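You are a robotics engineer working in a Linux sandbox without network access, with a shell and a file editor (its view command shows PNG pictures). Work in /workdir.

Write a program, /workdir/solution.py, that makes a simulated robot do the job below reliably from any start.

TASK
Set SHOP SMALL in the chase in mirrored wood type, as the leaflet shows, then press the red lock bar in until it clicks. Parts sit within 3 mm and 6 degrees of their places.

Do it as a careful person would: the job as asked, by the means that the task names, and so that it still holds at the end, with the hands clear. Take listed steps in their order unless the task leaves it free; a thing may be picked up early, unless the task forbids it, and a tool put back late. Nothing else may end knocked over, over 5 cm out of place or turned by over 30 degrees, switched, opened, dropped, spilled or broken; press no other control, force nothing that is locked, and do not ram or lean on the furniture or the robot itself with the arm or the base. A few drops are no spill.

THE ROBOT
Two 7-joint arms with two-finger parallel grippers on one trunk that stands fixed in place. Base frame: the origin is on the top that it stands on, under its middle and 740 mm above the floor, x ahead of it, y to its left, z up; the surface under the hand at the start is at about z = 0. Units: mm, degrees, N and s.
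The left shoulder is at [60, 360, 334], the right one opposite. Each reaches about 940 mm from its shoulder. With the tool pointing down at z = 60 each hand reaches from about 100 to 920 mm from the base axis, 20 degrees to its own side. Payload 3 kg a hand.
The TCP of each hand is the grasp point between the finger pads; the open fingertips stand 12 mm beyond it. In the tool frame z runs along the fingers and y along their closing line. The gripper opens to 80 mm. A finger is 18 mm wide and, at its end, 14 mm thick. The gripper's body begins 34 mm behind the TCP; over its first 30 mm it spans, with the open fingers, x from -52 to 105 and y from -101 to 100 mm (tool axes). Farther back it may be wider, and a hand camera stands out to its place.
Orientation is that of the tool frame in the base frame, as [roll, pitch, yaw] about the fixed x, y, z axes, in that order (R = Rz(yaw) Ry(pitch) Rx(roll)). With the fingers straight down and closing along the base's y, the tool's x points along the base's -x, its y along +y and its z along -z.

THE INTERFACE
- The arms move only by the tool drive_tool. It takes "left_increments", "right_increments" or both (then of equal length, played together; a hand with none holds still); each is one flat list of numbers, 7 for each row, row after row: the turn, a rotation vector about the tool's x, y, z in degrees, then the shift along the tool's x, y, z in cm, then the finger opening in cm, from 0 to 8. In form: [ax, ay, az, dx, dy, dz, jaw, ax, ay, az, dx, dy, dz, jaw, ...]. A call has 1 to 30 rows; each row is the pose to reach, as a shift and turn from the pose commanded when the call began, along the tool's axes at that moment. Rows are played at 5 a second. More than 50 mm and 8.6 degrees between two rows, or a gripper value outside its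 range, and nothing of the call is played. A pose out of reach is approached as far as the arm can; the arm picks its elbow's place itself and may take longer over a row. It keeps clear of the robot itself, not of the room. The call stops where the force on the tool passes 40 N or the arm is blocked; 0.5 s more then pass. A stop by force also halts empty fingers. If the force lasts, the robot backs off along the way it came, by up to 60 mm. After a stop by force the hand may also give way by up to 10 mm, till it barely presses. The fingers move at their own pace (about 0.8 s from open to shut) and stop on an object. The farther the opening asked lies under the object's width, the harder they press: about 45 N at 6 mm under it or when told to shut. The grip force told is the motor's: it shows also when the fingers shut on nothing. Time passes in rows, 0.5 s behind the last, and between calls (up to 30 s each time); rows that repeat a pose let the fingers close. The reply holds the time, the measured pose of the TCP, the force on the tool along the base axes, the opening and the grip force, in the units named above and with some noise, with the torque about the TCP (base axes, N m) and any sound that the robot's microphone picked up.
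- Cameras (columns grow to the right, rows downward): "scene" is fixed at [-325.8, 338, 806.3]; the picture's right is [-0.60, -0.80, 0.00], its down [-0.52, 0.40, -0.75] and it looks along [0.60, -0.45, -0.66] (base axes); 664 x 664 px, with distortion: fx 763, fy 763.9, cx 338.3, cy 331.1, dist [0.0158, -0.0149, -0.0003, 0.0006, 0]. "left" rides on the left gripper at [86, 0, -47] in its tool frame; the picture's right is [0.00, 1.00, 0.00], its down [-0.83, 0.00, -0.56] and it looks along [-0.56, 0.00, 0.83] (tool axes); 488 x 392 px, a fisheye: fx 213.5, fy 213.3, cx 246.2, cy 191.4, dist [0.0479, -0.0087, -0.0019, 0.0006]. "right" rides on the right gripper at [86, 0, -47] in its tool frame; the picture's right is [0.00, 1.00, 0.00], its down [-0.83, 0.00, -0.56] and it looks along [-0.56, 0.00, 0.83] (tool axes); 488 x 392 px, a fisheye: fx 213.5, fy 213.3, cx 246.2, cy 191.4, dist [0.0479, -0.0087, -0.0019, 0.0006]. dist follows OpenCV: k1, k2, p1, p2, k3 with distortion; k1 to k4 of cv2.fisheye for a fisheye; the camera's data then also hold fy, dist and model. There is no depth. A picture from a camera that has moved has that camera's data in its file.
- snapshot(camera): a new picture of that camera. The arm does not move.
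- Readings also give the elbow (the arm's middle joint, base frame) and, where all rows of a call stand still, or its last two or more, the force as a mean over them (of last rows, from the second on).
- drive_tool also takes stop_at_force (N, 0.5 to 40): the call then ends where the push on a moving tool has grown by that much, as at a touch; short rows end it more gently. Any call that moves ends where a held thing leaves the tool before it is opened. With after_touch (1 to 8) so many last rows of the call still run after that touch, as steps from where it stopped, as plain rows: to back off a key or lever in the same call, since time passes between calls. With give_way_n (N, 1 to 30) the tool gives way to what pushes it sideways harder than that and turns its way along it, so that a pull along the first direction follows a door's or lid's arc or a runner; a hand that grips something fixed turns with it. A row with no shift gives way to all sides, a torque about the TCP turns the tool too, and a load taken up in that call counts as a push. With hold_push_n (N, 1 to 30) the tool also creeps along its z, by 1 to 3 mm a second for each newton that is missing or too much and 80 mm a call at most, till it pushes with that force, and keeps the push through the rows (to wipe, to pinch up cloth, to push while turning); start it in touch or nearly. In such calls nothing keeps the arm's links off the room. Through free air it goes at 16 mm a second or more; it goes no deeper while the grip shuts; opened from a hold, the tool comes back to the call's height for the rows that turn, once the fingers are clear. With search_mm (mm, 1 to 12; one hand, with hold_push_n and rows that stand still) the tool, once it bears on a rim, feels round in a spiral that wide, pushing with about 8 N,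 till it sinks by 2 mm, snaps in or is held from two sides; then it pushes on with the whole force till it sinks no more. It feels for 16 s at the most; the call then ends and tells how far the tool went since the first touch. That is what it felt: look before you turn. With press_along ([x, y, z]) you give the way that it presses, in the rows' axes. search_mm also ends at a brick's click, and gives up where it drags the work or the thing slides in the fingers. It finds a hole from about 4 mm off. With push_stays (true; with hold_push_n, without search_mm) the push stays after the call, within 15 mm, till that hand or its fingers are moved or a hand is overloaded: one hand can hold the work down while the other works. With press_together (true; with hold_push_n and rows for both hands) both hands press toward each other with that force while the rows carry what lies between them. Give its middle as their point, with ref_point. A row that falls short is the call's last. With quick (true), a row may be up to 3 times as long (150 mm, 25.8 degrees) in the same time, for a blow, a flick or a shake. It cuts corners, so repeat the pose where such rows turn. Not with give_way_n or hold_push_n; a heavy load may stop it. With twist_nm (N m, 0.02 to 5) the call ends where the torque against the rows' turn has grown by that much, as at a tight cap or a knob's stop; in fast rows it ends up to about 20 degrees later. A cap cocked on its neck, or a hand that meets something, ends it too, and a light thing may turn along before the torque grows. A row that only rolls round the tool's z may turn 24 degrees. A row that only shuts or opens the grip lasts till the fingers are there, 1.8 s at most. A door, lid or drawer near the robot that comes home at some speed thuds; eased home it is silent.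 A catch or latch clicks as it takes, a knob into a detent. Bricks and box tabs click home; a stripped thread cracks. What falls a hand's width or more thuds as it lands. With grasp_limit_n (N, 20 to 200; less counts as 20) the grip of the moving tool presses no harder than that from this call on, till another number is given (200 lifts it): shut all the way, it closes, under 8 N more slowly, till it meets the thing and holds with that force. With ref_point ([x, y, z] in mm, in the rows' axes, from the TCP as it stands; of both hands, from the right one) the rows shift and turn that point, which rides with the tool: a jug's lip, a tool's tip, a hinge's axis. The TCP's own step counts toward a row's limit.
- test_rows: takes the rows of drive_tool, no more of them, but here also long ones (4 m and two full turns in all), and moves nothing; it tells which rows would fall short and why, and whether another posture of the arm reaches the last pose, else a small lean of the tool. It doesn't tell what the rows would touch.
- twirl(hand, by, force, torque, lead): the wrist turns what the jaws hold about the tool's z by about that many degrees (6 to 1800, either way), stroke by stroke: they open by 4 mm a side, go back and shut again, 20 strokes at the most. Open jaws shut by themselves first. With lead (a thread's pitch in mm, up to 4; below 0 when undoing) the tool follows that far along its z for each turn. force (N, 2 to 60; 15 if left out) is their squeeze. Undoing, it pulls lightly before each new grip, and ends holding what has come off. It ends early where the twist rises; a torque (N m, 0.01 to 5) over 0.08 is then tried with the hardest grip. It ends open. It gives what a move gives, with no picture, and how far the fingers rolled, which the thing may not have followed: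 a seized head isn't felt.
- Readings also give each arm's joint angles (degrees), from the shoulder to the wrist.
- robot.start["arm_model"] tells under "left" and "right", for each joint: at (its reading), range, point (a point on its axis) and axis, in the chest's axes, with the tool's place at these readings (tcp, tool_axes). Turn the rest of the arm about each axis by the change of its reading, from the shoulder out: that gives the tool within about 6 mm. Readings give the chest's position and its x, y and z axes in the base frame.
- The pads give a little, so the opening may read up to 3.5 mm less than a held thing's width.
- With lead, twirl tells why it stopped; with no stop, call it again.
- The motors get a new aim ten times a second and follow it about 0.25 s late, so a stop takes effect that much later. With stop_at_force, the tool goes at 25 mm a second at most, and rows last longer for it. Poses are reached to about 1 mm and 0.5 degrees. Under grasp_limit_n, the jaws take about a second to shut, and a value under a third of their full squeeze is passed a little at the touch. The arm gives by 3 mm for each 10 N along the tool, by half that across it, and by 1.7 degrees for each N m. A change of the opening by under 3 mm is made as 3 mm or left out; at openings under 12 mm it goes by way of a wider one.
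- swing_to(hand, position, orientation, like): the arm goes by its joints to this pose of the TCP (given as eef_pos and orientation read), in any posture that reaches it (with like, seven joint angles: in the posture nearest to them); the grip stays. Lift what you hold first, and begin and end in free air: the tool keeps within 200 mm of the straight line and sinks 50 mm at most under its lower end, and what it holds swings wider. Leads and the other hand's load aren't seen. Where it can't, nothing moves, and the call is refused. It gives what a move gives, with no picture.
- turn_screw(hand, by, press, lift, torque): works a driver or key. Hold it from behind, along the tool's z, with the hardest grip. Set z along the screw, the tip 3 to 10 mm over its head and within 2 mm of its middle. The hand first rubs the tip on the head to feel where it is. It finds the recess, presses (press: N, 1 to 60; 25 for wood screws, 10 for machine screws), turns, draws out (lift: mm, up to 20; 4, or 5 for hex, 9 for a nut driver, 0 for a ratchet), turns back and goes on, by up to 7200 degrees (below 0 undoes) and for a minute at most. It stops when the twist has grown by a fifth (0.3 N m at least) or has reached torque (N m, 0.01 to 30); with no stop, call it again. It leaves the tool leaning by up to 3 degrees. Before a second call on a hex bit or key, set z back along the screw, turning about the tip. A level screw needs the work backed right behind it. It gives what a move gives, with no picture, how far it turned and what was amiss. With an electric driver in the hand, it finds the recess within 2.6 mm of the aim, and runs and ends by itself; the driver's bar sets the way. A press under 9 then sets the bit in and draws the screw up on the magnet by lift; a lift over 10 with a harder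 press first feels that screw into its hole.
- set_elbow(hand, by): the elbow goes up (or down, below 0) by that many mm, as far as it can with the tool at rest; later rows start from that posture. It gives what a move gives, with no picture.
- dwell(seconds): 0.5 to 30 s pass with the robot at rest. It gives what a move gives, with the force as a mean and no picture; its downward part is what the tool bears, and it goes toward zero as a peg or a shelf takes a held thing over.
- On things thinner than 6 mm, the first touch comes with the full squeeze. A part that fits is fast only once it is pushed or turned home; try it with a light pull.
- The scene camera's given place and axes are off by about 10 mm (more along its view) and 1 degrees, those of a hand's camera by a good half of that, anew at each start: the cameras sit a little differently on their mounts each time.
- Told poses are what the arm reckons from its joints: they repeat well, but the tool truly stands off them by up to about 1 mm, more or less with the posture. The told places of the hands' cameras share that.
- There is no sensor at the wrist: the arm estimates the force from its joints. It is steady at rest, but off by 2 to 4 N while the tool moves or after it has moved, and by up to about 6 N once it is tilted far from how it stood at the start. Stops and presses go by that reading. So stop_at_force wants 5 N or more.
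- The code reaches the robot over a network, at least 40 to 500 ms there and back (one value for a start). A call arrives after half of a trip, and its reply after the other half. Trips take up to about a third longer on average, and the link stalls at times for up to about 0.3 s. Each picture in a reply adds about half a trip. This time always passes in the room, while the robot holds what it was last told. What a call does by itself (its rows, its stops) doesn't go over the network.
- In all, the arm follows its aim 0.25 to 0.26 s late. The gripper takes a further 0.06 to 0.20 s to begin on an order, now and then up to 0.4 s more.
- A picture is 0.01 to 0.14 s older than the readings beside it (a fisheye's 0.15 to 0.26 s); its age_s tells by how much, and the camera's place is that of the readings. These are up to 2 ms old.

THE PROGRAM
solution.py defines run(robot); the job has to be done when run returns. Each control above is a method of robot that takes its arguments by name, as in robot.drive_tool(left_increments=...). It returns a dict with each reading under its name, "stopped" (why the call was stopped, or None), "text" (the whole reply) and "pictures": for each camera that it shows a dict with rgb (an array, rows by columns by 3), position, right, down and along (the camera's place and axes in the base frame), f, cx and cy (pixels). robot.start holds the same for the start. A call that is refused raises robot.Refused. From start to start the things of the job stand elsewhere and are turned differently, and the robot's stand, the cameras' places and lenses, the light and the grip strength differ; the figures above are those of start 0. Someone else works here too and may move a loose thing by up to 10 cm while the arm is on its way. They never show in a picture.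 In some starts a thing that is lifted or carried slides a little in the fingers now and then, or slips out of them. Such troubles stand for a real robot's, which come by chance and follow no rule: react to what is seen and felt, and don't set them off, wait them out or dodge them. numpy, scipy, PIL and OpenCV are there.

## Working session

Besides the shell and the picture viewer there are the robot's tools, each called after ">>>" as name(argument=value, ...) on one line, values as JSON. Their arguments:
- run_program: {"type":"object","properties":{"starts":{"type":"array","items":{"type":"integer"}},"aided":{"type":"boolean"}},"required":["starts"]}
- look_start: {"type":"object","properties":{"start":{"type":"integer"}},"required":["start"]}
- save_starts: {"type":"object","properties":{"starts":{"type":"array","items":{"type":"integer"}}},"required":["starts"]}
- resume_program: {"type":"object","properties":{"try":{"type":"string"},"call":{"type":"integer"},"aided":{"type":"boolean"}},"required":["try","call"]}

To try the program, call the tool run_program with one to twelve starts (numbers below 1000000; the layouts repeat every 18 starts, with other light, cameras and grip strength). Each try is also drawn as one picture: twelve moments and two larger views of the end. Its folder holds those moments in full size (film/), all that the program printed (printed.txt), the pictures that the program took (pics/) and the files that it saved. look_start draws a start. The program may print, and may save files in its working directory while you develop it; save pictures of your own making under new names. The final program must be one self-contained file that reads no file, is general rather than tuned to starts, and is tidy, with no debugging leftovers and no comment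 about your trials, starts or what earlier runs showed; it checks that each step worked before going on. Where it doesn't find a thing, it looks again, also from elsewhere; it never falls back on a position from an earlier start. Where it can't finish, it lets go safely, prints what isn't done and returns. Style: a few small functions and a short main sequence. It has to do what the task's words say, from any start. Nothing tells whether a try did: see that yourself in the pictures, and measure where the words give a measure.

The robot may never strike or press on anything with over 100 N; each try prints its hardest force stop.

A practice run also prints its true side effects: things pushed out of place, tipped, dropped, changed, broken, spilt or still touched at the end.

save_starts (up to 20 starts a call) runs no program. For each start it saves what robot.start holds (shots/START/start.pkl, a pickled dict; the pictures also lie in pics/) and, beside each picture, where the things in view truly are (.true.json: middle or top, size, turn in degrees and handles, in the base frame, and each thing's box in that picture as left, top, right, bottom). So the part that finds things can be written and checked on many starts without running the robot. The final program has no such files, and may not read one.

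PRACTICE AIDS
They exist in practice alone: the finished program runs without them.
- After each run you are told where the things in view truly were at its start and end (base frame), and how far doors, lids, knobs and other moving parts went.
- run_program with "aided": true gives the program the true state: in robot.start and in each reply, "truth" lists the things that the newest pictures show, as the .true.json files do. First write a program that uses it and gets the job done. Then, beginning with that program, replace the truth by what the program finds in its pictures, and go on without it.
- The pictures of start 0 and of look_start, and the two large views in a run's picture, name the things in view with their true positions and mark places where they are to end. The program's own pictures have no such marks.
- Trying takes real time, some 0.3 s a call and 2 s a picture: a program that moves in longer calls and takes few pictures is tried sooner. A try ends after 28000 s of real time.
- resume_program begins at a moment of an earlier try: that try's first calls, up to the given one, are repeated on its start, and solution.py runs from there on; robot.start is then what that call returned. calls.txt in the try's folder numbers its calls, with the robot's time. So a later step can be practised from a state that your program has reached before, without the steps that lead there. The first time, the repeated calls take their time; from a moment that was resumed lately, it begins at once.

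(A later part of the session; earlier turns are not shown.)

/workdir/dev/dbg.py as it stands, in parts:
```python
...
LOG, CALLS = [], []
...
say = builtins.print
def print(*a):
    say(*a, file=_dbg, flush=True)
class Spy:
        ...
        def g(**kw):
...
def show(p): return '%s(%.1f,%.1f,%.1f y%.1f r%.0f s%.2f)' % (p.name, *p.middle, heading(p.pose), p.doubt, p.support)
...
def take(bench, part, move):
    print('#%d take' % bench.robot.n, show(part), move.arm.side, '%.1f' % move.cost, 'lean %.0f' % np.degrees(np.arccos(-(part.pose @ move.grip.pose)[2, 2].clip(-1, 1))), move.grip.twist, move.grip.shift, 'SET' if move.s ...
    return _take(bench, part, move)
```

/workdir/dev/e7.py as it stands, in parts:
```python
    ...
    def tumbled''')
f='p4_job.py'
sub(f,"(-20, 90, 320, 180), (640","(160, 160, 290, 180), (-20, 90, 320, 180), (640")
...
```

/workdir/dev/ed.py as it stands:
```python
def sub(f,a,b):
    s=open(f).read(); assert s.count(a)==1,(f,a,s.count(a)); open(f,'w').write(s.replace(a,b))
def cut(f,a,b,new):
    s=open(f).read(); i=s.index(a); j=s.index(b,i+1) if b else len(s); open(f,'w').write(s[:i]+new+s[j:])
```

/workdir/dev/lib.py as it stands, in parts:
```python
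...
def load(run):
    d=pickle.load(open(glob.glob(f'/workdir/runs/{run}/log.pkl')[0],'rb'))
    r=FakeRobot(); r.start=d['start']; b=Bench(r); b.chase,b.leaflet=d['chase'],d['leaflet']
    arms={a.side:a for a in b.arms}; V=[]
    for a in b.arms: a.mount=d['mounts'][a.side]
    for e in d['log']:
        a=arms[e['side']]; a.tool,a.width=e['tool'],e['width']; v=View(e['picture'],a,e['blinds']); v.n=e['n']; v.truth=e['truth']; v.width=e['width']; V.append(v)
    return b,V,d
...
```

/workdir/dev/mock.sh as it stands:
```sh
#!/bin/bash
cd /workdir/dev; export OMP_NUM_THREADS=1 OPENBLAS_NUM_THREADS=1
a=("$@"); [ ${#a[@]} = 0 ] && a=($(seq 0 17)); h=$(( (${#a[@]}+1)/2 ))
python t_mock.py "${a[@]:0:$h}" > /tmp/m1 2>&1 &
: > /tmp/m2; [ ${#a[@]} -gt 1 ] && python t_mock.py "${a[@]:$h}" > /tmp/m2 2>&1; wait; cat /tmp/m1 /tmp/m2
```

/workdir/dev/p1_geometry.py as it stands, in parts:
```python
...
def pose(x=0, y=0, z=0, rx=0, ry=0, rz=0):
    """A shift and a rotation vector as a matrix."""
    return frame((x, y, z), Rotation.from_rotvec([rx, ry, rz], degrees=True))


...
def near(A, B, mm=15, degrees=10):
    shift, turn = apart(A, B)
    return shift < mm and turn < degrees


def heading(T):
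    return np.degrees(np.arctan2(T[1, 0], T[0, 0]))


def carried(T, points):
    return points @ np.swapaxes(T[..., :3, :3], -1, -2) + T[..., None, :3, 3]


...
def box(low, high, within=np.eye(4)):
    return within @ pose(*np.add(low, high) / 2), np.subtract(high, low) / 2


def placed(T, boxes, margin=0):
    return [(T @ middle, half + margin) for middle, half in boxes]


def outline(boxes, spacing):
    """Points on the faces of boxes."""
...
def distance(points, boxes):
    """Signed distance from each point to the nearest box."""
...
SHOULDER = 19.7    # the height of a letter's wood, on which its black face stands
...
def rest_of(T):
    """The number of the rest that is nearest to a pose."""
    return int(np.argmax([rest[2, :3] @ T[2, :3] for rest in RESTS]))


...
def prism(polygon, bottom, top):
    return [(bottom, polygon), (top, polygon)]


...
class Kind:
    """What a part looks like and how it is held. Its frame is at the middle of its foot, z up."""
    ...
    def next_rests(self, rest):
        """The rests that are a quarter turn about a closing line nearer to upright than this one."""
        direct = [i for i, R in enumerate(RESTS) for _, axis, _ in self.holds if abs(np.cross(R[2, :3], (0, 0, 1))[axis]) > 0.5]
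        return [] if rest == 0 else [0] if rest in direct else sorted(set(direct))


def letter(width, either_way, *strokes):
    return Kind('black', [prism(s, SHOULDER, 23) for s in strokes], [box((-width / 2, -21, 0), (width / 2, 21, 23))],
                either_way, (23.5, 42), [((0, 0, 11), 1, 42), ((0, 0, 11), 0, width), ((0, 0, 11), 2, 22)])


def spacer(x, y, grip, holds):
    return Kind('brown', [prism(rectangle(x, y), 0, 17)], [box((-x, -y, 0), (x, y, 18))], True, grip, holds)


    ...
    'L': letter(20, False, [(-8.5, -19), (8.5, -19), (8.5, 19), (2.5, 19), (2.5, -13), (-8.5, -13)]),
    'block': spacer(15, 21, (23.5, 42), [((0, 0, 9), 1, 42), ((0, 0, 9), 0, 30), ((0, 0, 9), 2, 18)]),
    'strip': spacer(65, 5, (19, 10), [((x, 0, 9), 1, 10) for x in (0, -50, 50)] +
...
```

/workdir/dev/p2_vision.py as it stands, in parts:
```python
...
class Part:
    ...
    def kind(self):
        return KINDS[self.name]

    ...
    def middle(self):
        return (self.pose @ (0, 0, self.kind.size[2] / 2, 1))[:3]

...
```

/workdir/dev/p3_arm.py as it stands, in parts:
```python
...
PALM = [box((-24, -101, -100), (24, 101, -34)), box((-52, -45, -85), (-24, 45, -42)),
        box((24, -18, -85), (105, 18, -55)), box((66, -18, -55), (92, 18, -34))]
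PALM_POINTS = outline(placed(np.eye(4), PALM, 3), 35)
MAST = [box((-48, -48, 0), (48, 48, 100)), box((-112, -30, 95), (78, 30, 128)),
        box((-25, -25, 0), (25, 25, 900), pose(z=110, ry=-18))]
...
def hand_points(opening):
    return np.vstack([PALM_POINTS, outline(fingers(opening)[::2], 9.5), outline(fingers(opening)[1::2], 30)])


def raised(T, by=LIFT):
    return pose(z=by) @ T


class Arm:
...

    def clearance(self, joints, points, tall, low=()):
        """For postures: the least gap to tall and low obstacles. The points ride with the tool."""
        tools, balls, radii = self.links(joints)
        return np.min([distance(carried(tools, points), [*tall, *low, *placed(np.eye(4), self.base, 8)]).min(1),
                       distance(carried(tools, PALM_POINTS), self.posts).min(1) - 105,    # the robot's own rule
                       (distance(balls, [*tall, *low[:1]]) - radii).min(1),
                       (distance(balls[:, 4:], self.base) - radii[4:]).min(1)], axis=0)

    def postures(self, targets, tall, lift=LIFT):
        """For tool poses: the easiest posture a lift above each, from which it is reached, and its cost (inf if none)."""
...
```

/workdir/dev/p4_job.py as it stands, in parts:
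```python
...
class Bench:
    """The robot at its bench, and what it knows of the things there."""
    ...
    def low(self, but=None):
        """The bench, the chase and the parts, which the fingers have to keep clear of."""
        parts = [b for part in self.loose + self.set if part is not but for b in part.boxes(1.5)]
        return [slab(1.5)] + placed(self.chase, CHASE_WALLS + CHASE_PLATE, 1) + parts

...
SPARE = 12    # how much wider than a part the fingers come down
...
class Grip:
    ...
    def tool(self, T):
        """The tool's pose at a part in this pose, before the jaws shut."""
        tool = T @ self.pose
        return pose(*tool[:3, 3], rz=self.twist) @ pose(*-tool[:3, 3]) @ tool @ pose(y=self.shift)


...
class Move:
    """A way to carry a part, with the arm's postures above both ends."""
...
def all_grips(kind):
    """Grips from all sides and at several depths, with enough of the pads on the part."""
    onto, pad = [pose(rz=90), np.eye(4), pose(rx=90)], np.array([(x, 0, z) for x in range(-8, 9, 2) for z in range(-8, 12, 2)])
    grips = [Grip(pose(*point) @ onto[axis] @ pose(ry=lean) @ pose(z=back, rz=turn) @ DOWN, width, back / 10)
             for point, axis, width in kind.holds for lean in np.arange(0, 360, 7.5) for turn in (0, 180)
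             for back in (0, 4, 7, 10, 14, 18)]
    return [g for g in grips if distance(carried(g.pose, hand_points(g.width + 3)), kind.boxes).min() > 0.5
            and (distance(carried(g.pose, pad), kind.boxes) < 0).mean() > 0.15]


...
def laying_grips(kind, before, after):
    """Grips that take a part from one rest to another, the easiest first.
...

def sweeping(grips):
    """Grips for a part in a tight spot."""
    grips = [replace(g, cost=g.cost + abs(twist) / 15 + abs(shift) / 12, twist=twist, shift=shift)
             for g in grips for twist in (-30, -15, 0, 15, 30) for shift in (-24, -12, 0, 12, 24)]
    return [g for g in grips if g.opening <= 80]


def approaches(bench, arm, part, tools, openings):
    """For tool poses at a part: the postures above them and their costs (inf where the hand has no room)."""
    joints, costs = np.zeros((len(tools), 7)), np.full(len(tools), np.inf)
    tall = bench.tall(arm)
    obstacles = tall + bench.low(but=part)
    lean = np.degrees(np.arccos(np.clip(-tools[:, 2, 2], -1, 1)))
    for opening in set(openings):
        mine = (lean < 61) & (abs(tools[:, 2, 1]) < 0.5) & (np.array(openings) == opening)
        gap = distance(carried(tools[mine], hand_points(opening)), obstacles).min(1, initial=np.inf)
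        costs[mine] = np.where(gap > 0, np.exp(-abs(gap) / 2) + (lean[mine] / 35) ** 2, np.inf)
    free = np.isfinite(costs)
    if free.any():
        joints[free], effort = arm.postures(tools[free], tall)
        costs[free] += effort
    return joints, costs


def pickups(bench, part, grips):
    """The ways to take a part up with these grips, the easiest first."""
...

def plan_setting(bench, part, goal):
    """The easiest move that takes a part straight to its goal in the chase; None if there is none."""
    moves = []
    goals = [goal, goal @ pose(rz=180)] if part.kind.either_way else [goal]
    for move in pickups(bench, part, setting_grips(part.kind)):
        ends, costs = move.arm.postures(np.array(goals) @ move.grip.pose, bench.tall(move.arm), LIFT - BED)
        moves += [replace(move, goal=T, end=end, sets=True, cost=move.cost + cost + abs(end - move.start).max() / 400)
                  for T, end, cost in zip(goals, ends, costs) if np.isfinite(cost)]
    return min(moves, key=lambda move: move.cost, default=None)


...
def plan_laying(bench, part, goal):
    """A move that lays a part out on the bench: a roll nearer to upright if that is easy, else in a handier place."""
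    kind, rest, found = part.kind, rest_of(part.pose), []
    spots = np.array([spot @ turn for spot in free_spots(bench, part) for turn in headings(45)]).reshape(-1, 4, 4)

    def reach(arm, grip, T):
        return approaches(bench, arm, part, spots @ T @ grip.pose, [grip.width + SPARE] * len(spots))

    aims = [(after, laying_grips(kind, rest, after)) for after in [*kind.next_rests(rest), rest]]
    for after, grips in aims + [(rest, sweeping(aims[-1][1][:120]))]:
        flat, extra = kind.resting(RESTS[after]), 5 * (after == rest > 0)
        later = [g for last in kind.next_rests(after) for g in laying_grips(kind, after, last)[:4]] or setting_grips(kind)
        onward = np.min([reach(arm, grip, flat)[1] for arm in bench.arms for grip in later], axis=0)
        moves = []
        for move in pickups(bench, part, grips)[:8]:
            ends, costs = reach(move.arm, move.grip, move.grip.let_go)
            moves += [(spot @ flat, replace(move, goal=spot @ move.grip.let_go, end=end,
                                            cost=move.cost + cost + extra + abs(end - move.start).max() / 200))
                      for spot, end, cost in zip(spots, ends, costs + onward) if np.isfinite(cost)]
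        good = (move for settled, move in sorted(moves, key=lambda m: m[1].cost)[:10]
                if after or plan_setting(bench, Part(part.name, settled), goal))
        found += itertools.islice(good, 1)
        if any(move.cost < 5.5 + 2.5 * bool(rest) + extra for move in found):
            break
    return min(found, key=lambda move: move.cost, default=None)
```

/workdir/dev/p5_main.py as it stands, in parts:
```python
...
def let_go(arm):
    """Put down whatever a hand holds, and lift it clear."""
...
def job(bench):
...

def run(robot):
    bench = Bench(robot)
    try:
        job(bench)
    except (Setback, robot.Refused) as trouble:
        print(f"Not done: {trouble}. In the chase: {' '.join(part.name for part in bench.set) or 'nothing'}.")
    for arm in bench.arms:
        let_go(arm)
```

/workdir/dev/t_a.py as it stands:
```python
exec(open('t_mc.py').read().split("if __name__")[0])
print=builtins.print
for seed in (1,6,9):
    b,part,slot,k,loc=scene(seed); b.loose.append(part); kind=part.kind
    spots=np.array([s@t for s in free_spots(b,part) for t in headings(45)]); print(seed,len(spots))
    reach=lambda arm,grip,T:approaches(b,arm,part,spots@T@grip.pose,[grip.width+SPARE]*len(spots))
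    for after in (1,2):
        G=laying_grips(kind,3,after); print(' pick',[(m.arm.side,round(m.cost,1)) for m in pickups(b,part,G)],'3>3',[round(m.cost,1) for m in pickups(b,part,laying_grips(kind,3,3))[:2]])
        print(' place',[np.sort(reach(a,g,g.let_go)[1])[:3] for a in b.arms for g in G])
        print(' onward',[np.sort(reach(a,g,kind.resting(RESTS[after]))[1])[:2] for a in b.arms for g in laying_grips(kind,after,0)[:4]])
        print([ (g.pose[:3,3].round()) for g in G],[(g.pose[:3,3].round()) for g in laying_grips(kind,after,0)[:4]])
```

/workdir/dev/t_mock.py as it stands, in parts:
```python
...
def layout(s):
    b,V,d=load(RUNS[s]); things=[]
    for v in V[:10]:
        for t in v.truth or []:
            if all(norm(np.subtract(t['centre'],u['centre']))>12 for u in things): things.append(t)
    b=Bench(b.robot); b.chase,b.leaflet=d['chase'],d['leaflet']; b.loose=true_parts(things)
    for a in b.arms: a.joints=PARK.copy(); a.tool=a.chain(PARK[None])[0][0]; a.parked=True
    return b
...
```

```bash
cd /workdir/dev; sed -i "1s/.*/exec(open('t_mc.py').read().split('\\\\nif __name__')[0])/" t_a.py; head -1 t_a.py; python t_a.py
```

```text
exec(open('t_mc.py').read().split('\nif __name__')[0])
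1 32
 pick [] 3>3 []
 place [array([3.2, 3.2, 3.4]), array([3., 3., 3.]), array([3.2, 3.2, 3.2]), array([3., 3., 3.])]
 onward [array([2.3, 2.3]), array([2.3, 2.3]), array([3.6, 3.6]), array([3., 3.]), array([2.3, 2.3]), array([2.3, 2.3]), array([3.6, 3.6]), array([3., 3.])]
[array([-7., 12.,  9.]), array([-57.,  12.,   9.])] [array([-6.,  0., 17.]), array([-56.,   0.,  17.]), array([-5.,  0., 18.]), array([-55.,   0.,  18.])]
 pick [] 3>3 []
 place [array([3.2, 3.2, 3.4]), array([3., 3., 3.]), array([3.2, 3.2, 3.2]), array([3., 3., 3.])]
 onward [array([2.3, 2.3]), array([2.3, 2.3]), array([3.6, 3.6]), array([3., 3.]), array([2.3, 2.3]), array([2.3, 2.3]), array([3.6, 3.6]), array([3., 3.])]
[array([ 7., 12.,  9.]), array([57., 12.,  9.])] [array([ 6.,  0., 17.]), array([56.,  0., 17.]), array([ 5.,  0., 18.]), array([55.,  0., 18.])]
6 40
 pick [('right', np.float64(3.5)), ('left', np.float64(3.9)), ('left', np.float64(3.9)), ('right', np.float64(4.1))] 3>3 [np.float64(1.9), np.float64(2.1)]
 place [array([3.2, 3.2, 3.2]), array([3., 3., 3.]), array([3.2, 3.2, 3.3]), array([3. , 3. , 3.1])]
 onward [array([2.3, 2.3]), array([2.3, 2.3]), array([3.6, 3.6]), array([3., 3.]), array([2.3, 2.3]), array([2.3, 2.3]), array([3.6, 3.6]), array([3., 3.])]
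[array([-7., 12.,  9.]), array([-57.,  12.,   9.])] [array([-6.,  0., 17.]), array([-56.,   0.,  17.]), array([-5.,  0., 18.]), array([-55.,   0.,  18.])]
 pick [('right', np.float64(11.9))] 3>3 [np.float64(1.9), np.float64(2.1)]
 place [array([3.2, 3.2, 3.2]), array([3., 3., 3.]), array([3.2, 3.2, 3.3]), array([3. , 3. , 3.1])]
 onward [array([2.3, 2.3]), array([2.3, 2.3]), array([3.6, 3.6]), array([3., 3.]), array([2.3, 2.3]), array([2.3, 2.3]), array([3.6, 3.6]), array([3., 3.])]
[array([ 7., 12.,  9.]), array([57., 12.,  9.])] [array([ 6.,  0., 17.]), array([56.,  0., 17.]), array([ 5.,  0., 18.]), array([55.,  0., 18.])]
9 32
 pick [] 3>3 [np.float64(1.9), np.float64(2.0)]
 place [array([3.3, 3.5, 3.5]), array([3. , 3.1, 3.2]), array([3.2, 3.2, 3.2]), array([3., 3., 3.])]
 onward [array([2.3, 2.6]), array([2.3, 2.4]), array([3.7, 3.9]), array([3. , 3.1]), array([2.3, 2.3]), array([2.3, 2.3]), array([3.6, 3.6]), array([3., 3.])]
[array([-7., 12.,  9.]), array([-57.,  12.,   9.])] [array([-6.,  0., 17.]), array([-56.,   0.,  17.]), array([-5.,  0., 18.]), array([-55.,   0.,  18.])]
 pick [('left', np.float64(3.7)), ('right', np.float64(5.6))] 3>3 [np.float64(1.9), np.float64(2.0)]
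 place [array([3.3, 3.5, 3.5]), array([3. , 3.1, 3.2]), array([3.2, 3.2, 3.2]), array([3., 3., 3.])]
 onward [array([2.3, 2.6]), array([2.3, 2.4]), array([3.7, 3.9]), array([3. , 3.1]), array([2.3, 2.3]), array([2.3, 2.3]), array([3.6, 3.6]), array([3., 3.])]
[array([ 7., 12.,  9.]), array([57., 12.,  9.])] [array([ 6.,  0., 17.]), array([56.,  0., 17.]), array([ 5.,  0., 18.]), array([55.,  0., 18.])]
```

```bash
cd /workdir/dev; cat > e8.py <<'E'
from ed import *
f='p4_job.py'
sub(f,"    kind, rest, found = part.kind, rest_of(part.pose), []\n","    kind, rest, found = part.kind, rest_of(part.pose), []\n    rolls = min(2, len(kind.next_rests(rest)))\n")
sub(f,"5 * (after == rest > 0)","4 * rolls * (after == rest)")
sub(f,"5.5 + 2.5 * bool(rest) + extra","5.5 + 2.5 * rolls + extra")
E
python e8.py; time ./mock.sh
```

```text
slow route 2 [ -14.7   27.9   -0.1  126.4    0.1   25.6 -133.9] [  -7.9   11.5    0.3  146.    -0.1   22.5 -126.5] [   6.8   -2.6   -1.2  161.7   -0.1   20.8 -117.3] [ 64.5  23.7  -4.3 134.7   4.6  21.7 -78.7]
0 12 Sl-1 Hl-2 Ol-1 Pl-1 blr2 stl*0>0:-0 stl-2 Sr-1 Ml*0>0:0 Ml-1 Al-2 Lr-2 Lr-1 bar*3>3:4 bar*3>0:3 bal-2 | 63 swings 3725 deg 42s
1 12 Sr-2 Hr-2 Or-2 Pr-1 bll*0>0:1 bll-2 str3 Sl*0>0:2 Sl-1 Ml*0>0:-0 Ml-2 Ar-2 Lr-2 Lr-1 bal*3>0:3 bar-2 | 48 swings 3562 deg 32s
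2 12 Sr-2 Hl4 Or*0>0:3 Or-2 Pr-1 blr-2 stl*0>0:1 stl-2 Sl-2 Ml-1 Ar-1 Lr-2 Lr-2 bal*3>3:4 bar*3>0:3 bal-2 | 51 swings 3789 deg 34s
3 12 Sl*0>0:-0 Sl-2 Hl-1 Or-2 Pl-1 blr-2 stl-2 Sr-1 Mr-2 Al-2 Lr-2 Lr-2 bal*3>3:4 bal*3>0:3 bar-2 | 56 swings 3831 deg 26s
4 12 Sr*0>0:3(-30,0) Sr-2 Hr-2 Or-1 Pr*0>0:-0 Pr-2 blr4 stl-1 Sr-1 Mr-2 Al5 Lr-2 Lr-1 bar*3>0:4 bar-2 | 45 swings 3397 deg 34s
5 12 Sr-1 Hl6 Or-2 Pl-1 bll-1 stl-2 Sl3 Ml-2 Ar-2 Lr-2 Lr-2 bal*3>0:3 bar-2 | 42 swings 3446 deg 12s
6 12 Sr*0>0:-1 Sr-2 Hr-2 Or-2 Pr-1 bll-2 stl-1 Sr*0>0:6 Sr-1 Mr-1 Al*0>0:1 Al-2 Ll*0>0:8 Lr-2 Ll-0 bal*3>3:6 bal*3>0:3 bar-2 | 60 swings 4214 deg 62s
7 12 Sr-2 Hl3 Ol*0>0:-1 Ol-2 Pr-0 blr-2 str-2 Sr-1 Ml-1 Ar*0>0:1 Ar-1 Lr-2 Ll-2 bal*3>3:4 bal*3>0:3 bar-2 | 49 swings 3456 deg 31s
8 12 Sl-2 Hr-2 Or*0>0:3 Or-2 Pl*0>0:0 Pl-2 bll*0>0:-0 bll-2 str*0>0:3 stl-2 Sl-0 Mr*0>0:0 Mr-1 Al*0>0:-0 Ar-1 Lr*0>0:2 Lr-1 Lr*0>0:-1 Lr-2 bal*3>3:4 bal*3>0:3 bar-1 | 69 swings 4649 deg 73s
9 12 Sr*0>0:-0 Sr-2 Hr-2 Or*0>0:4(15,0) Or-2 Pr-1 bll-2 stl*0>0:1(0,-12) str-2 Sr1 Ml*0>0:1 Ml-2 Al5 Lr-2 Lr-1 bal*3>0:4 bar-2 | 54 swings 3758 deg 64s
10 12 Sl-2 Hl-2 Or*0>0:-1 Or-2 Pr-1 blr-2 stl-2 Sr-2 Ml-2 Al-2 Lr*0>0:3 Lr-1 FAILED the L can't be found  | 61 swings 6204 deg 34s
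slow route 8 [-45. -35.   0. 125.   0.  90. -45.] [-45. -65.   0. 165.   0.  80. -45.] [137.3 -65.    0.  165.    0.   80.   -7.7] [137.3   5.5   3.  163.5 -27.   47.2  -7.7]
slow route 8 [137.    5.5   3.3 163.5 -27.   47.2  -7.7] [137.  -65.    0.  165.    0.   80.   -7.7] [-10.3 -65.    0.  165.    0.   80.   -3.1] [-10.3  31.5   2.9 116.2  -6.3  69.8  -3.1]
slow route 2 [  89.    24.1    2.7  129.     9.9   48.3 -165.3] [  77.6  -37.4   -1.   153.9    0.9   74.7 -176.5] [  89.   -65.     0.   165.     0.    80.  -165.3] [ 59.1 -65.    0.  165.    0.   80.  -91.8] [ 59.1  64.    0.1  59.8  27.4  53.6 -91.8]
11 12 Sl*0>0:-0 Sl-2 Hr*0>0:4 Hr-1 Or*0>0:-0 Or-1 Pr*0>0:-0 Pr-1 bll-1 str*0>0:3 str6 Sl*0>0:1 Sl-1 Ml*0>0:3(-15,0) Ml-1 Al*0>0:2 Al-2 Ll*0>0:0 Ll-1 Ll*0>0:7 Ll-1 bar*3>3:6 bar*3>0:5 bar6 | 86 swings 6558 deg 132s
12 12 Sl-1 Hr-2 Or-2 Pl-1 bll*0>0:2 bll-2 str-2 Sr*0>0:0 Sr-2 Ml-1 Ar-2 Lr-1 Lr*0>0:4(30,0) Lr-2 bal*3>0:3 bar-2 | 48 swings 3514 deg 44s
13 12 Sl-2 Hr-2 Or*0>0:-0 Or-2 Pr-2 bll-2 stl-1 Sl-2 Ml-1 Al*0>0:0 Al-2 Lr-1 Ll-1 bal*3>3:6 bar*3>0:3 bar-1 | 53 swings 3433 deg 28s
14 12 Sr-2 Hr-2 Ol4 Pl-1 bll-1 str*0>0:2 str-2 Sr*0>0:1 Sr-1 Mr-1 Al-2 Lr*0>0:1 Lr-2 Lr-1 bal*3>3:5 bar*3>0:3 bar-2 | 55 swings 3903 deg 34s
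15 12 Sr*0>0:-1 Sr-1 Hr-1 Or-1 Pl-1 blr3 str1 FAILED the S can't be found  | 48 swings 5311 deg 17s
16 12 Sr-2 Hl-1 Ol2 Pl-2 bll-2 stl-2 Sl4 Ml-1 Al-1 Lr-2 Lr*0>0:2 Lr-1 bal*3>3:4 bal*3>0:3 bar-2 | 45 swings 3646 deg 25s
17 12 Sr-2 Hr*0>0:1 Hr-2 Or*0>0:3 Or-2 Pl-2 bll-1 stl-1 Sl-2 Ml*0>0:2 Ml-2 Al-1 Ll-2 Lr-1 bal*3>3:5 bar*3>0:3 bar-2 | 55 swings 3755 deg 33s
real	6m54.057s
user	12m29.072s
sys	0m4.392s
```

```bash
cd /workdir/dev; cat > t_a.py <<'E'
exec(open('t_mc.py').read().split('\nif __name__')[0])
for s in (10,15): builtins.print(s,[show(p) for p in layout(s).loose])
E
python t_a.py; cat > e8.py <<'E'
from ed import *
f='dbg.py'
cut(f,"def run(robot):",None,'''_search = Bench.search
def search(self, name, place):
    first = len(LOG); known = [(p.name, p.pose) for p in self.loose + self.set]
    part, views = _search(self, name, place)
    true = [(t['centre'], t['yaw'], t['tilt']) for v in LOG[first:first + 1] for t in v['truth'] or [] if (t['name'][-1].upper() == name or t['name'].endswith(' ' + name)) and norm(np.subtract(t['centre'][:2], place[:2])) < 200]
    print('#%d search' % self.robot.n, name, place, len(views), 'views from', first, part and show(part) + ' rest %d' % rest_of(part.pose), 'true', true)
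    SEARCHES.append(dict(name=name, spot=place, views=list(range(first, len(LOG))), known=known))
    return part, views
Bench.search = search
SEARCHES = []
def run(robot):
    robot = Spy(robot)
    bench = Bench(robot)
    try:
        job(bench); say('DONE')
    except Exception as e:
        print(traceback.format_exc()); say('FAILED', repr(e))
    for arm in bench.arms: let_go(arm)
    say('cpu %.0f' % time.process_time(), 'searches', len(SEARCHES), 'chase', bench.chase[:3, 3], '%.1f' % heading(bench.chase))
    pickle.dump(SEARCHES, open('drops.pkl', 'wb'))
    pickle.dump(dict(log=LOG, calls=CALLS, chase=bench.chase, leaflet=bench.leaflet, mounts={a.side: a.mount for a in bench.arms}, start={k: v for k, v in robot.start.items() if k != 'pictures'}), open('log.pkl', 'wb'))
''')
sub(f,"'LAY %s' % (None if move.goal is None else move.goal[:3, 3])","'LAY %d>%d %s' % (rest_of(part.pose), rest_of(move.goal), move.goal[:3, 3]), 'w%d' % move.grip.width")
E
python e8.py; ./mk.sh p1_geometry.py p2_vision.py p3_arm.py p4_job.py p5_main.py dbg.py; wc -l ../solution.py
```

```text
10 ['S(350,199 y-142)', 'H(458,127 y35)', 'O(226,234 y71)', 'P(507,-114 y-172)', 'S(250,-78 y66)', 'M(461,380 y101)', 'A(185,-41 y155)', 'L(172,399 y158)', 'L(176,301 y60)', 'block(408,-164 y94)', 'strip(390,-275 y138)', 'bar(278,24 y90)']
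15 ['S(187,204 y-117)', 'H(313,45 y9)', 'O(181,104 y-44)', 'P(395,-315 y163)', 'M(175,-139 y-178)', 'A(177,-248 y-75)', 'L(153,-50 y39)', 'L(216,-17 y119)', 'block(239,-278 y23)', 'strip(374,-392 y168)', 'bar(151,-482 y8)', 'S(72,241 y32)']
built
1474 ../solution.pyTraceback (most recent call last):
  File "/workdir/dev/e8.py", line 3, in <module>
    cut(f,"def run(robot):",None,'''_search = Bench.search
    ~~~^^^^^^^^^^^^^^^^^^^^^^^^^^^^^^^^^^^^^^^^^^^^^^^^^^^
    def search(self, name, place):
    ^^^^^^^^^^^^^^^^^^^^^^^^^^^^^^
    ...<18 lines>...
        pickle.dump(dict(log=LOG, calls=CALLS, chase=bench.chase, leaflet=bench.leaflet, mounts={a.side: a.mount for a in bench.arms}, start={k: v for k, v in robot.start.items() if k != 'pictures'}), open('log.pkl', 'wb'))
        ^^^^^^^^^^^^^^^^^^^^^^^^^^^^^^^^^^^^^^^^^^^^^^^^^^^^^^^^^^^^^^^^^^^^^^^^^^^^^^^^^^^^^^^^^^^^^^^^^^^^^^^^^^^^^^^^^^^^^^^^^^^^^^^^^^^^^^^^^^^^^^^^^^^^^^^^^^^^^^^^^^^^^^^^^^^^^^^^^^^^^^^^^^^^^^^^^^^^^^^^^^^^^^^^^^^^^^^
    ''')
    ^^^^
  File "/workdir/dev/ed.py", line 4, in cut
    s=open(f).read(); i=s.index(a); j=s.index(b,i+1) if b else len(s); open(f,'w').write(s[:i]+new+s[j:])
                        ~~~~~~~^^^
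ValueError: substring not found
```

```bash
cd /workdir/dev; wc -l p?_*.py dbg.py; cat dbg.py | cut -c1-150; grep -n "^def \|^class " ../solution.py | awk '{print $2}' | sort | uniq -d
```

```text
  250 p1_geometry.py
  378 p2_vision.py
  190 p3_arm.py
  320 p4_job.py
  298 p5_main.py
   38 dbg.py
 1474 total
# ---- debugging wrapper
import pickle, time, traceback, builtins
np.set_printoptions(suppress=True, precision=1, linewidth=170)
LOG, CALLS = [], []
_dbg = open('dbg.txt', 'w')
say = builtins.print
def print(*a):
    say(*a, file=_dbg, flush=True)
class Spy:
    def __init__(self, robot):
        self._r = robot; self.start = robot.start; self.Refused = robot.Refused; self.n = 0; self.last = robot.start
    def __getattr__(self, k):
        f = getattr(self._r, k)
        def g(**kw):
            self.n += 1
            try: r = f(**kw)
            except self.Refused as x:
                self.n -= 1
                print('   #%d REFUSED' % self.n, k, x); raise
            if k == 'snapshot':
                self.truth = r.get('truth'); return r
            self.last = r
            CALLS.append((self.n, k, kw, {a: b for a, b in r.items() if a not in ('text', 'truth', 'pictures')}))
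            stopped = r.get('stopped') or ''
            if (stopped and 'as was asked' not in stopped) or r.get('heard'): print('   #%d t=%.0f' % (self.n, r['t']), k, stopped[:90], r.get('heard'
            return r
        return g
_View = View.__init__
def _vinit(self, picture, arm, blinds):
    _View(self, picture, arm, blinds)
    LOG.append(dict(picture=picture, side=arm.side, tool=arm.tool, width=arm.width, blinds=blinds, mount=arm.mount, n=arm.robot.n, truth=arm.robot.tru
    self.index = len(LOG) - 1
View.__init__ = _vinit
def show(p): return '%s(%.1f,%.1f,%.1f y%.1f r%.0f s%.2f)' % (p.name, *p.middle, heading(p.pose), p.doubt, p.support)
_take = take
def take(bench, part, move):
    print('#%d take' % bench.robot.n, show(part), move.arm.side, '%.1f' % move.cost, 'lean %.0f' % np.degrees(np.arccos(-(part.pose @ move.grip.pose)[
    return _take(bench, part, move)
take(bench,
```

```bash
cd /workdir/dev; sed -i "s/^f='dbg.py'/f='x_job.py'/; s/^sub(f,\"'LAY/sub('dbg.py',\"'LAY/" e8.py; python e8.py; ./mk.sh p1_geometry.py p2_vision.py p3_arm.py p4_job.py p5_main.py dbg.py x_job.py; cat > t_a.py <<'E'
exec(open('t_mc.py').read().split('\nif __name__')[0])
print=builtins.print
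for s,xy in ((10,(172,399)),(10,(176,301)),(15,(72,241)),(11,(-79,-186))):
    b=layout(s); p=min(b.loose,key=lambda p:norm(p.middle[:2]-xy)); b.loose=[p]; print(s,show(p))
    G=laying_grips(p.kind,0,0); M=pickups(b,p,G); print('  ',len(G),[(m.arm.side,round(m.cost,1),m.grip.width) for m in M[:4]])
    tools=np.array([g.tool(p.pose) for g in G])
    for arm in b.arms:
        tall=b.tall(arm)
        gap=np.array([distance(carried(T,hand_points(g.opening)),tall+b.low(but=p)).min() for g,T in zip(G,tools)])
        own=distance(carried(tools,PALM_POINTS),placed(np.eye(4),arm.base,8)).min(1); post=distance(carried(tools,PALM_POINTS),arm.posts).min(1)-105
        print('  ',arm.side,'free',(gap>0).sum(),'own base ok',(own>0).sum(),'post ok',(post>0).sum(),'all',((gap>0)&(own>0)&(post>0)).sum(),'best post %.0f'%post[(gap>0)&(own>0)].max(initial=-999))
E
python t_a.py
```

```text
built
10 L(172,399 y158)
   180 []
   left free 180 own base ok 7 post ok 0 all 0 best post -11
   right free 9 own base ok 180 post ok 0 all 0 best post -11
10 L(176,301 y60)
   180 [('right', np.float64(4.5), 20), ('right', np.float64(4.8), 20), ('left', np.float64(6.1), 20), ('right', np.float64(6.3), 20)]
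   left free 180 own base ok 14 post ok 3 all 3 best post 9
   right free 14 own base ok 180 post ok 3 all 3 best post 9
15 S(72,241 y32)
   180 []
   left free 180 own base ok 2 post ok 0 all 0 best post -7
   right free 1 own base ok 180 post ok 0 all 0 best post -8
11 H(-79,-186 y173)
   180 [('right', np.float64(3.9), 42), ('right', np.float64(3.9), 42), ('right', np.float64(4.0), 42), ('right', np.float64(4.0), 42)]
   left free 69 own base ok 180 post ok 142 all 66 best post 84
   right free 174 own base ok 70 post ok 144 all 62 best post 84
```

```bash
cd /workdir/dev; cat x_probe.py; cat ../runs/025_start10/dbg.txt | cut -c1-200 | tail -30;  cat ../runs/026_start0/dbg.txt | cut -c1-200 | tail -50; cat > t_a.py <<'E'
exec(open('t_mc.py').read().split('\nif __name__')[0])
print=builtins.print
for s,xy in ((10,(172,399)),(15,(72,241))):
    b=layout(s); p=min(b.loose,key=lambda p:norm(p.middle[:2]-xy)); b.loose=[p]; print(s,show(p))
    G=sweeping(laying_grips(p.kind,0,0)); M=pickups(b,p,G); print('  ',len(G),len(M),[(m.arm.side,round(m.cost,1),m.grip.width,m.grip.twist,m.grip.shift,round(m.grip.cost,1)) for m in M[:6]])
    tools=np.array([g.tool(p.pose) for g in G])
    for arm in b.arms:
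        tall=b.tall(arm)
        gap=np.array([distance(carried(T,hand_points(g.opening)),tall+b.low(but=p)).min() for g,T in zip(G,tools)])
        own=distance(carried(tools,PALM_POINTS),placed(np.eye(4),arm.base,8)).min(1); post=distance(carried(tools,PALM_POINTS),arm.posts).min(1)-105
        print('  ',arm.side,'free',(gap>0).sum(),'own base ok',(own>0).sum(),'post ok',(post>0).sum(),'all',((gap>0)&(own>0)&(post>0)).sum(),'best post %.0f'%post[(gap>0)&(own>0)].max(initial=-999))
E
python t_a.py
```

```text
def run(robot):
    import re,pickle
    np.set_printoptions(suppress=True, precision=1, linewidth=170)
    b=Bench(robot); b.chase=np.eye(4); L,R=b.arms
    for a in b.arms: a.drive([raised(a.tool, max(0, 320 - a.tool[2, 3]))], 80)
    b.travel(L,PARK); b.hover(R,hand_at(380,150,320,90))
    res=[]
    def test(arm,Ts,jaw):
        rows=[]
        for T in Ts:
            o=offset(inv(arm.tool)@T); rows+=[*map(float,o[3:]),*map(float,o[:3]/10),jaw]
        try: return robot.test_rows(right_increments=rows)['text']
        except robot.Refused as e: return 'REF '+str(e)
    for name,centre,azs in (('lbase',(60,360),(0,-45,-90)),('mast',(0,0),(0,-45,-90))):
      for az in azs:
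        for z in (15,60,150):
          for yaw in (0,90,180):
            for lean in (0,30,55):
              if z>15 and lean==30: continue
              for jaw in ((3.,8.) if z==15 and yaw!=180 else (3.,)):
                def P(r,z): return pose(*centre,rz=az)@pose(r,0,z,ry=lean)@pose(rz=yaw)@DOWN
                first=P(260,200); 
                mid=R.tool@pose(*offset(inv(R.tool)@first)/2)
                t=test(R,[mid,first,P(260,z),P(40,z)],jaw)
                m=re.search(r'\(row (\d): ([^;]*); short by ([\d.]+) mm and ([\d.]+)',t)
                res.append((name,az,z,yaw,lean,jaw,t,P(40+float(m[3]),z) if m and m[1]=='4' else None))
    pickle.dump(res,open('probe.pkl','wb'))
10 L(172,399 y158)
   2160 0 []
   left free 2160 own base ok 62 post ok 0 all 0 best post -3
   right free 70 own base ok 2160 post ok 0 all 0 best post -3
15 S(72,241 y32)
   1980 1 [('left', np.float64(9.7), 24, 15, -12, np.float64(3.8))]
   left free 1980 own base ok 73 post ok 1 all 1 best post 0
   right free 55 own base ok 1980 post ok 1 all 0 best post -3cat: ../runs/025_start10/dbg.txt: No such file or directory
cat: ../runs/026_start0/dbg.txt: No such file or directory
```

```bash
cd /workdir/dev; cat > t_a.py <<'E'
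exec(open('lib.py').read())
R=pickle.load(open('../runs/026_start0/probe.pkl','rb'))
post=[box((60,360,0),(60,360,90))]
seen=set()
for name,az,z,yaw_,lean,jaw,t,T in R:
    if name!='lbase' or az!=-45: continue
    import re
    m=re.search(r'\(row (\d): ([^;]*);',t)
    print(az,'z',z,'yaw',yaw_,'lean',lean,jaw,None if T is None else ('r %.0f'%norm(T[:2,3]-(60,360)),'palm',[round(float(distance(carried(T,outline([P],6)),post).min())) for P in PALM]),m and m.groups())
print(R[0][6])
E
python t_a.py
```

```text
-45 z 15 yaw 0 lean 0 3.0 ('r 215', 'palm', [191, 239, 110, 123]) ('4', "the arm would meet the robot's body")
-45 z 15 yaw 0 lean 0 8.0 ('r 215', 'palm', [191, 239, 110, 123]) ('4', "the arm would meet the robot's body")
-45 z 15 yaw 0 lean 30 3.0 ('r 165', 'palm', [161, 207, 105, 102]) ('4', "the arm would meet the robot's body")
-45 z 15 yaw 0 lean 30 8.0 ('r 165', 'palm', [161, 207, 105, 102]) ('4', "the arm would meet the robot's body")
-45 z 15 yaw 0 lean 55 3.0 ('r 120', 'palm', [134, 168, 113, 97]) ('4', "the arm would meet the robot's body")
-45 z 15 yaw 0 lean 55 8.0 ('r 120', 'palm', [134, 168, 113, 97]) ('4', "the arm would meet the robot's body")
-45 z 15 yaw 90 lean 0 3.0 ('r 209', 'palm', [108, 166, 193, 202]) ('4', "the arm would meet the robot's body")
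-45 z 15 yaw 90 lean 0 8.0 ('r 209', 'palm', [108, 166, 193, 202]) ('4', "the arm would meet the robot's body")
-45 z 15 yaw 90 lean 30 3.0 ('r 171', 'palm', [101, 155, 184, 185]) ('4', "the arm would meet the robot's body")
-45 z 15 yaw 90 lean 30 8.0 ('r 171', 'palm', [101, 155, 184, 185]) ('4', "the arm would meet the robot's body")
-45 z 15 yaw 90 lean 55 3.0 ('r 146', 'palm', [119, 156, 182, 176]) ('4', "the arm would meet the robot's body")
-45 z 15 yaw 90 lean 55 8.0 ('r 146', 'palm', [119, 156, 182, 176]) ('4', "the arm would meet the robot's body")
-45 z 15 yaw 180 lean 0 3.0 ('r 157', 'palm', [133, 105, 181, 223]) ('4', 'the arm would meet the other arm')
-45 z 15 yaw 180 lean 30 3.0 ('r 128', 'palm', [124, 104, 176, 202]) ('4', "the arm would meet the robot's body")
-45 z 15 yaw 180 lean 55 3.0 ('r 98', 'palm', [112, 103, 157, 165]) ('4', "the arm would meet the robot's body")
-45 z 60 yaw 0 lean 0 3.0 ('r 215', 'palm', [191, 239, 113, 123]) ('4', "the arm would meet the robot's body")
-45 z 60 yaw 0 lean 55 3.0 ('r 111', 'palm', [125, 159, 129, 108]) ('4', "the arm would meet the robot's body")
-45 z 60 yaw 90 lean 0 3.0 ('r 209', 'palm', [108, 166, 194, 202]) ('4', "the arm would meet the robot's body")
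-45 z 60 yaw 90 lean 55 3.0 ('r 146', 'palm', [137, 159, 183, 176]) ('4', "the arm would meet the robot's body")
-45 z 60 yaw 180 lean 0 3.0 ('r 188', 'palm', [164, 137, 213, 254]) ('4', 'the arm would meet the other arm')
-45 z 60 yaw 180 lean 55 3.0 ('r 111', 'palm', [125, 121, 170, 177]) ('4', "the arm would meet the robot's body")
-45 z 150 yaw 0 lean 0 3.0 ('r 198', 'palm', [198, 244, 148, 142]) ('4', 'the arm would meet the other arm')
-45 z 150 yaw 0 lean 55 3.0 ('r 113', 'palm', [161, 174, 182, 169]) ('4', 'the arm would meet the other arm')
-45 z 150 yaw 90 lean 0 3.0 ('r 198', 'palm', [135, 185, 215, 214]) ('4', 'the arm would meet the other arm')
-45 z 150 yaw 90 lean 55 3.0 ('r 110', 'palm', [159, 168, 181, 172]) ('4', 'the arm would meet the other arm')
-45 z 150 yaw 180 lean 0 3.0 ('r 198', 'palm', [198, 178, 250, 280]) ('4', 'the arm would meet the other arm')
-45 z 150 yaw 180 lean 55 3.0 ('r 113', 'palm', [161, 169, 186, 181]) ('4', 'the arm would meet the other arm')
right hand would fall short: row 4 (row 4: the arm would meet the robot's body; short by 172.0 mm and 0.0 degrees; no clear posture reaches the last pose from here)
```

```bash
cd /workdir/dev; cat > e8.py <<'E'
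from ed import *
f='p1_geometry.py'
cut(f,"def letter(","def spacer",'''def letter(width, either_way, *strokes):
    holds = [((x, 0, 11), 1, 42) for x in (0, 2 - width / 2, width / 2 - 2)] + [((0, y, 11), 0, width) for y in (0, -16, 16)]
    return Kind('black', [prism(s, SHOULDER, 23) for s in strokes], [box((-width / 2, -21, 0), (width / 2, 21, 23))],
                either_way, (23.5, 42), holds + [((0, 0, 11), 2, 22)])


''')
sub(f,"[((0, 0, 9), 1, 42), ((0, 0, 9), 0, 30), ((0, 0, 9), 2, 18)]),","[((x, 0, 9), 1, 42) for x in (0, -12, 12)] +\n                    [((0, y, 9), 0, 30) for y in (0, -16, 16)] + [((0, 0, 9), 2, 18)]),")
f='p3_arm.py'
sub(f,'''        return np.min([distance(carried(tools, points), [*tall, *low, *placed(np.eye(4), self.base, 8)]).min(1),
                       distance(carried(tools, PALM_POINTS), self.posts).min(1) - 105,    # the robot's own rule
''','''        return np.min([self.room(tools, points, [*tall, *low]),
''')
sub(f,'''    def clearance(self''','''    def room(self, tools, points, obstacles):
        """For tool poses: the least gap between points that ride with the tool and obstacles, or the arms' bases."""
        return np.minimum(distance(carried(tools, points), [*obstacles, *placed(np.eye(4), self.base, 8)]).min(1),
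                          distance(carried(tools, PALM_POINTS), self.posts).min(1) - 105)    # the robot's own rule

    def clearance(self''')
f='p4_job.py'
sub(f,"width, back / 10)\n","width,\n                  back / 10 + 0.6 * any(point[:2]))\n")
cut(f,"def approaches(","def plan_setting",'''def approaches(bench, arm, part, tools, grips):
    """For grips at tool poses: the postures above them and their costs (inf where the hand has no room)."""
    joints, costs, tall = np.zeros((len(tools), 7)), np.full(len(tools), np.inf), bench.tall(arm)
    obstacles = [b for b in tall + bench.low(but=part) if distance(tools[:, :3, 3], [b]).min(initial=np.inf) < 170]
    lean = np.degrees(np.arccos(np.clip(-tools[:, 2, 2], -1, 1)))
    openings, ease = np.array([g.opening for g in grips]), (lean / 35) ** 2 + [g.cost for g in grips]
    for opening in set(openings):
        mine = (lean < 61) & (abs(tools[:, 2, 1]) < 0.5) & (openings == opening)
        gap = arm.room(tools[mine], hand_points(opening), obstacles)
        costs[mine] = np.where(gap > 0, np.exp(-abs(gap) / 2) + ease[mine], np.inf)
    costs[np.argsort(costs)[400:]] = np.inf
    free = np.isfinite(costs)
    if free.any():
        joints[free], effort = arm.postures(tools[free], tall)
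        costs[free] += effort
    return joints, costs


def pickups(bench, part, grips):
    """The ways to take a part up with these grips, the easiest first."""
    moves, tools = [], np.array([g.tool(part.pose) for g in grips]).reshape(-1, 4, 4)
    for arm in bench.arms:
        for grip, tool, start, cost in zip(grips, tools, *approaches(bench, arm, part, tools, grips)):
            if np.isfinite(cost):
                failures = sum(arm is a and near(T, tool) for a, T in bench.failed)
                there = near(arm.tool, raised(tool))
                moves += [Move(arm, grip, start, cost + 0.4 * arm.parked + 4 * failures - 2 * there)] * (failures < 2)
    return sorted(moves, key=lambda move: move.cost)


''')
sub(f,"[grip.width + SPARE] * len(spots))","[Grip(grip.pose, grip.width)] * len(spots))")
sub(f,"sweeping(aims[-1][1][:120])","sweeping(aims[-1][1])")
sub(f,"    for after, grips in aims + [(rest, sweeping(aims[-1][1]))]:\n","    for after, grips in aims + [(rest, sweeping(aims[-1][1]))]:\n        grips = list(grips)\n")
cut(f,"def sweeping(","def approaches",'''def sweeping(grips):
    """Grips for a part in a tight spot."""
    for grip, twist, shift in itertools.product(grips, (-30, -15, 0, 15, 30), (-24, -12, 0, 12, 24)):
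        grip = replace(grip, cost=grip.cost + abs(twist) / 15 + abs(shift) / 12, twist=twist, shift=shift)
        if grip.opening <= 80:
            yield grip


''')
E
python e8.py; cat > t_a.py <<'E'
exec(open('t_mc.py').read().split('\nif __name__')[0])
print=builtins.print
for s,xy in ((10,(172,399)),(15,(72,241)),(10,(176,301))):
    b=layout(s); p=min(b.loose,key=lambda p:norm(p.middle[:2]-xy)); b.loose=[p]; print(s,show(p))
    for G in (laying_grips(p.kind,0,0),list(sweeping(laying_grips(p.kind,0,0)))):
        t=time.time(); M=pickups(b,p,G); print('  ',len(G),len(M),'%.0fs'%(time.time()-t),[(m.arm.side,round(float(m.cost),1),m.grip.width,m.grip.twist,m.grip.shift,m.grip.pose[:3,3].round(),round(np.degrees(np.arccos(-m.grip.pose[2,2])))) for m in M[:4]])
E
python t_a.py
```

```text
10 L(172,399 y158)
   488 0 0s []
   5936 1 2s [('left', 11.2, 20, 0, -24, array([ -0., -26.,  21.]), 45)]
15 S(72,241 y32)
   488 0 0s []
   5432 6 2s [('right', 7.4, 24, -15, 0, array([ -0., -23.,  23.]), 30), ('right', 8.2, 24, -15, -12, array([ -0., -23.,  23.]), 30), ('right', 8.5, 24, -15, 12, array([ -0., -23.,  23.]), 30), ('right', 8.7, 24, -30, 0, array([ -0., -23.,  23.]), 30)]
10 L(176,301 y60)
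   488 19 0s [('right', 4.1, 20, 0, 0, array([ -0., -20.,  20.]), 23), ('right', 4.3, 20, 0, 0, array([ -0., -19.,  17.]), 23), ('right', 4.3, 20, 0, 0, array([ -0., -21.,  24.]), 23), ('right', 4.4, 20, 0, 0, array([ -0., -23.,  23.]), 30)]
   5936 198 3s [('right', 4.1, 20, 0, 0, array([ -0., -20.,  20.]), 23), ('right', 4.3, 20, 0, 0, array([ -0., -19.,  17.]), 23), ('right', 4.3, 20, 0, 0, array([ -0., -21.,  24.]), 23), ('right', 4.4, 20, 0, 0, array([ -0., -23.,  23.]), 30)]
```

```bash
cd /workdir/dev; cat > t_a.py <<'E'
exec(open('t_mc.py').read().split('\nif __name__')[0])
print=builtins.print
for s,xy in ((10,(172,399)),):
    b=layout(s); p=min(b.loose,key=lambda p:norm(p.middle[:2]-xy)); b.loose=[p]; print(s,show(p),b.leaflet[:3,3],heading(b.leaflet))
    G=list(sweeping(laying_grips(p.kind,0,0)))
    tools=np.array([g.tool(p.pose) for g in G])
    post=distance(carried(tools,PALM_POINTS),b.arms[0].posts).min(1)-105
    for i in np.argsort(-post)[:14]:
        g,T=G[i],tools[i]; s=''
        for arm in b.arms:
            s+=' | %s room %.0f ik %.1f'%(arm.side,arm.room(T[None],hand_points(g.opening),b.tall(arm)+b.low(but=p))[0],arm.postures(T[None],b.tall(arm))[1][0])
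        print('post %.0f'%post[i],g.width,g.twist,g.shift,g.pose[:3,3].round(),'lean %.0f cam %.1f'%(np.degrees(np.arccos(-T[2,2])),T[2,0]),s)
E
python t_a.py
```

```text
10 L(172,399 y158) [551.9  -2.3   0.1] -89.91147189960836
post 2 20 0 -24 [ -0. -26.  21.] lean 45 cam 0.7  | left room 2 ik 4.7 | right room 2 ik inf
post -1 20 -30 0 [ -0. -23.  23.] lean 30 cam -0.5  | left room -1 ik inf | right room -0 ik inf
post -1 20 -30 12 [ -0. -23.  23.] lean 30 cam -0.5  | left room -1 ik inf | right room -0 ik inf
post -1 20 0 -24 [ -0. -23.  18.] lean 45 cam 0.7  | left room -1 ik inf | right room -0 ik inf
post -1 20 -30 -12 [ -0. -23.  23.] lean 30 cam -0.5  | left room -4 ik inf | right room -2 ik inf
post -3 42 0 12 [-14.   0.  22.] lean 53 cam 0.8  | left room -3 ik inf | right room -3 ik inf
post -4 20 0 -12 [ -0. -26.  21.] lean 45 cam 0.7  | left room -4 ik inf | right room -4 ik inf
post -4 20 0 -24 [ -0. -14.  22.] lean 53 cam 0.8  | left room -4 ik inf | right room -4 ik inf
post -5 20 0 -12 [ -0. -14.  22.] lean 53 cam 0.8  | left room -5 ik inf | right room -4 ik inf
post -5 20 0 -24 [ -0. -25.  22.] lean 38 cam 0.6  | left room -5 ik inf | right room -4 ik inf
post -6 20 0 -12 [ -0. -23.  18.] lean 45 cam 0.7  | left room -6 ik inf | right room -6 ik inf
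post -6 42 30 0 [-14.   0.  22.] lean 53 cam 0.8  | left room -6 ik inf | right room -6 ik inf
post -6 20 -15 -12 [ -0. -14.  22.] lean 53 cam 0.8  | left room -6 ik inf | right room -6 ik inf
post -7 20 0 -24 [ -0. -22.  19.] lean 38 cam 0.6  | left room -7 ik inf | right room -7 ik inf
```

```bash
cd /workdir/dev; cat > e8.py <<'E'
from ed import *
f='p3_arm.py'
sub(f,"MAST = [","GUARDED = outline(placed(np.eye(4), PALM[::2], 4) + PALM[1:2], 30)    # the robot keeps these 105 mm from its posts\nMAST = [")
sub(f,"distance(carried(tools, PALM_POINTS), self.posts).min(1) - 105)    # the robot's own rule","distance(carried(tools, GUARDED), self.posts).min(1) - 105)")
E
python e8.py; sed -i 's/PALM_POINTS),b.arms/GUARDED),b.arms/; s/\[:14\]/[:6]/' t_a.py; python t_a.py; time ./mock.sh 10 15
```

```text
10 L(172,399 y158) [551.9  -2.3   0.1] -89.91147189960836
post 9 42 30 0 [-14.   0.  22.] lean 53 cam 0.8  | left room 1 ik 1.3 | right room 1 ik inf
post 7 20 -15 -12 [ -0. -14.  22.] lean 53 cam 0.8  | left room 1 ik 1.7 | right room 1 ik inf
post 7 20 -30 -12 [ -0. -14.  22.] lean 53 cam 0.8  | left room 1 ik 1.5 | right room 1 ik inf
post 6 42 0 12 [-14.   0.  22.] lean 53 cam 0.8  | left room 1 ik 2.1 | right room 1 ik 1.6
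post 6 20 -30 0 [ -0. -14.  22.] lean 53 cam 0.8  | left room 1 ik 1.7 | right room 1 ik inf
post 5 20 -30 12 [ -0. -14.  22.] lean 53 cam 0.8  | left room -8 ik 2.5 | right room -6 ik inf
10 12 Sl-2 Hl-2 Or*0>0:-1 Or-2 Pr-1 blr-2 stl-2 Sr-2 Ml-2 Al-2 Lr*0>0:2 Lr-2 Lr*0>0:8 Ll-2 bal*3>3:5 bal*3>0:3 bar-2 | 54 swings 3421 deg 39s
15 12 Sr*0>0:-1 Sr-1 Hr-1 Or-1 Pl-1 blr3 str1 Sr*0>0:5(-15,-12) Sl-1 Ml-2 Al*0>0:2 Al-1 Ll-1 Ll*0>0:0 Ll-1 bar*3>0:4 bal-1 | 61 swings 4126 deg 41s
real	0m41.673s
user	1m20.096s
sys	0m0.946s
```

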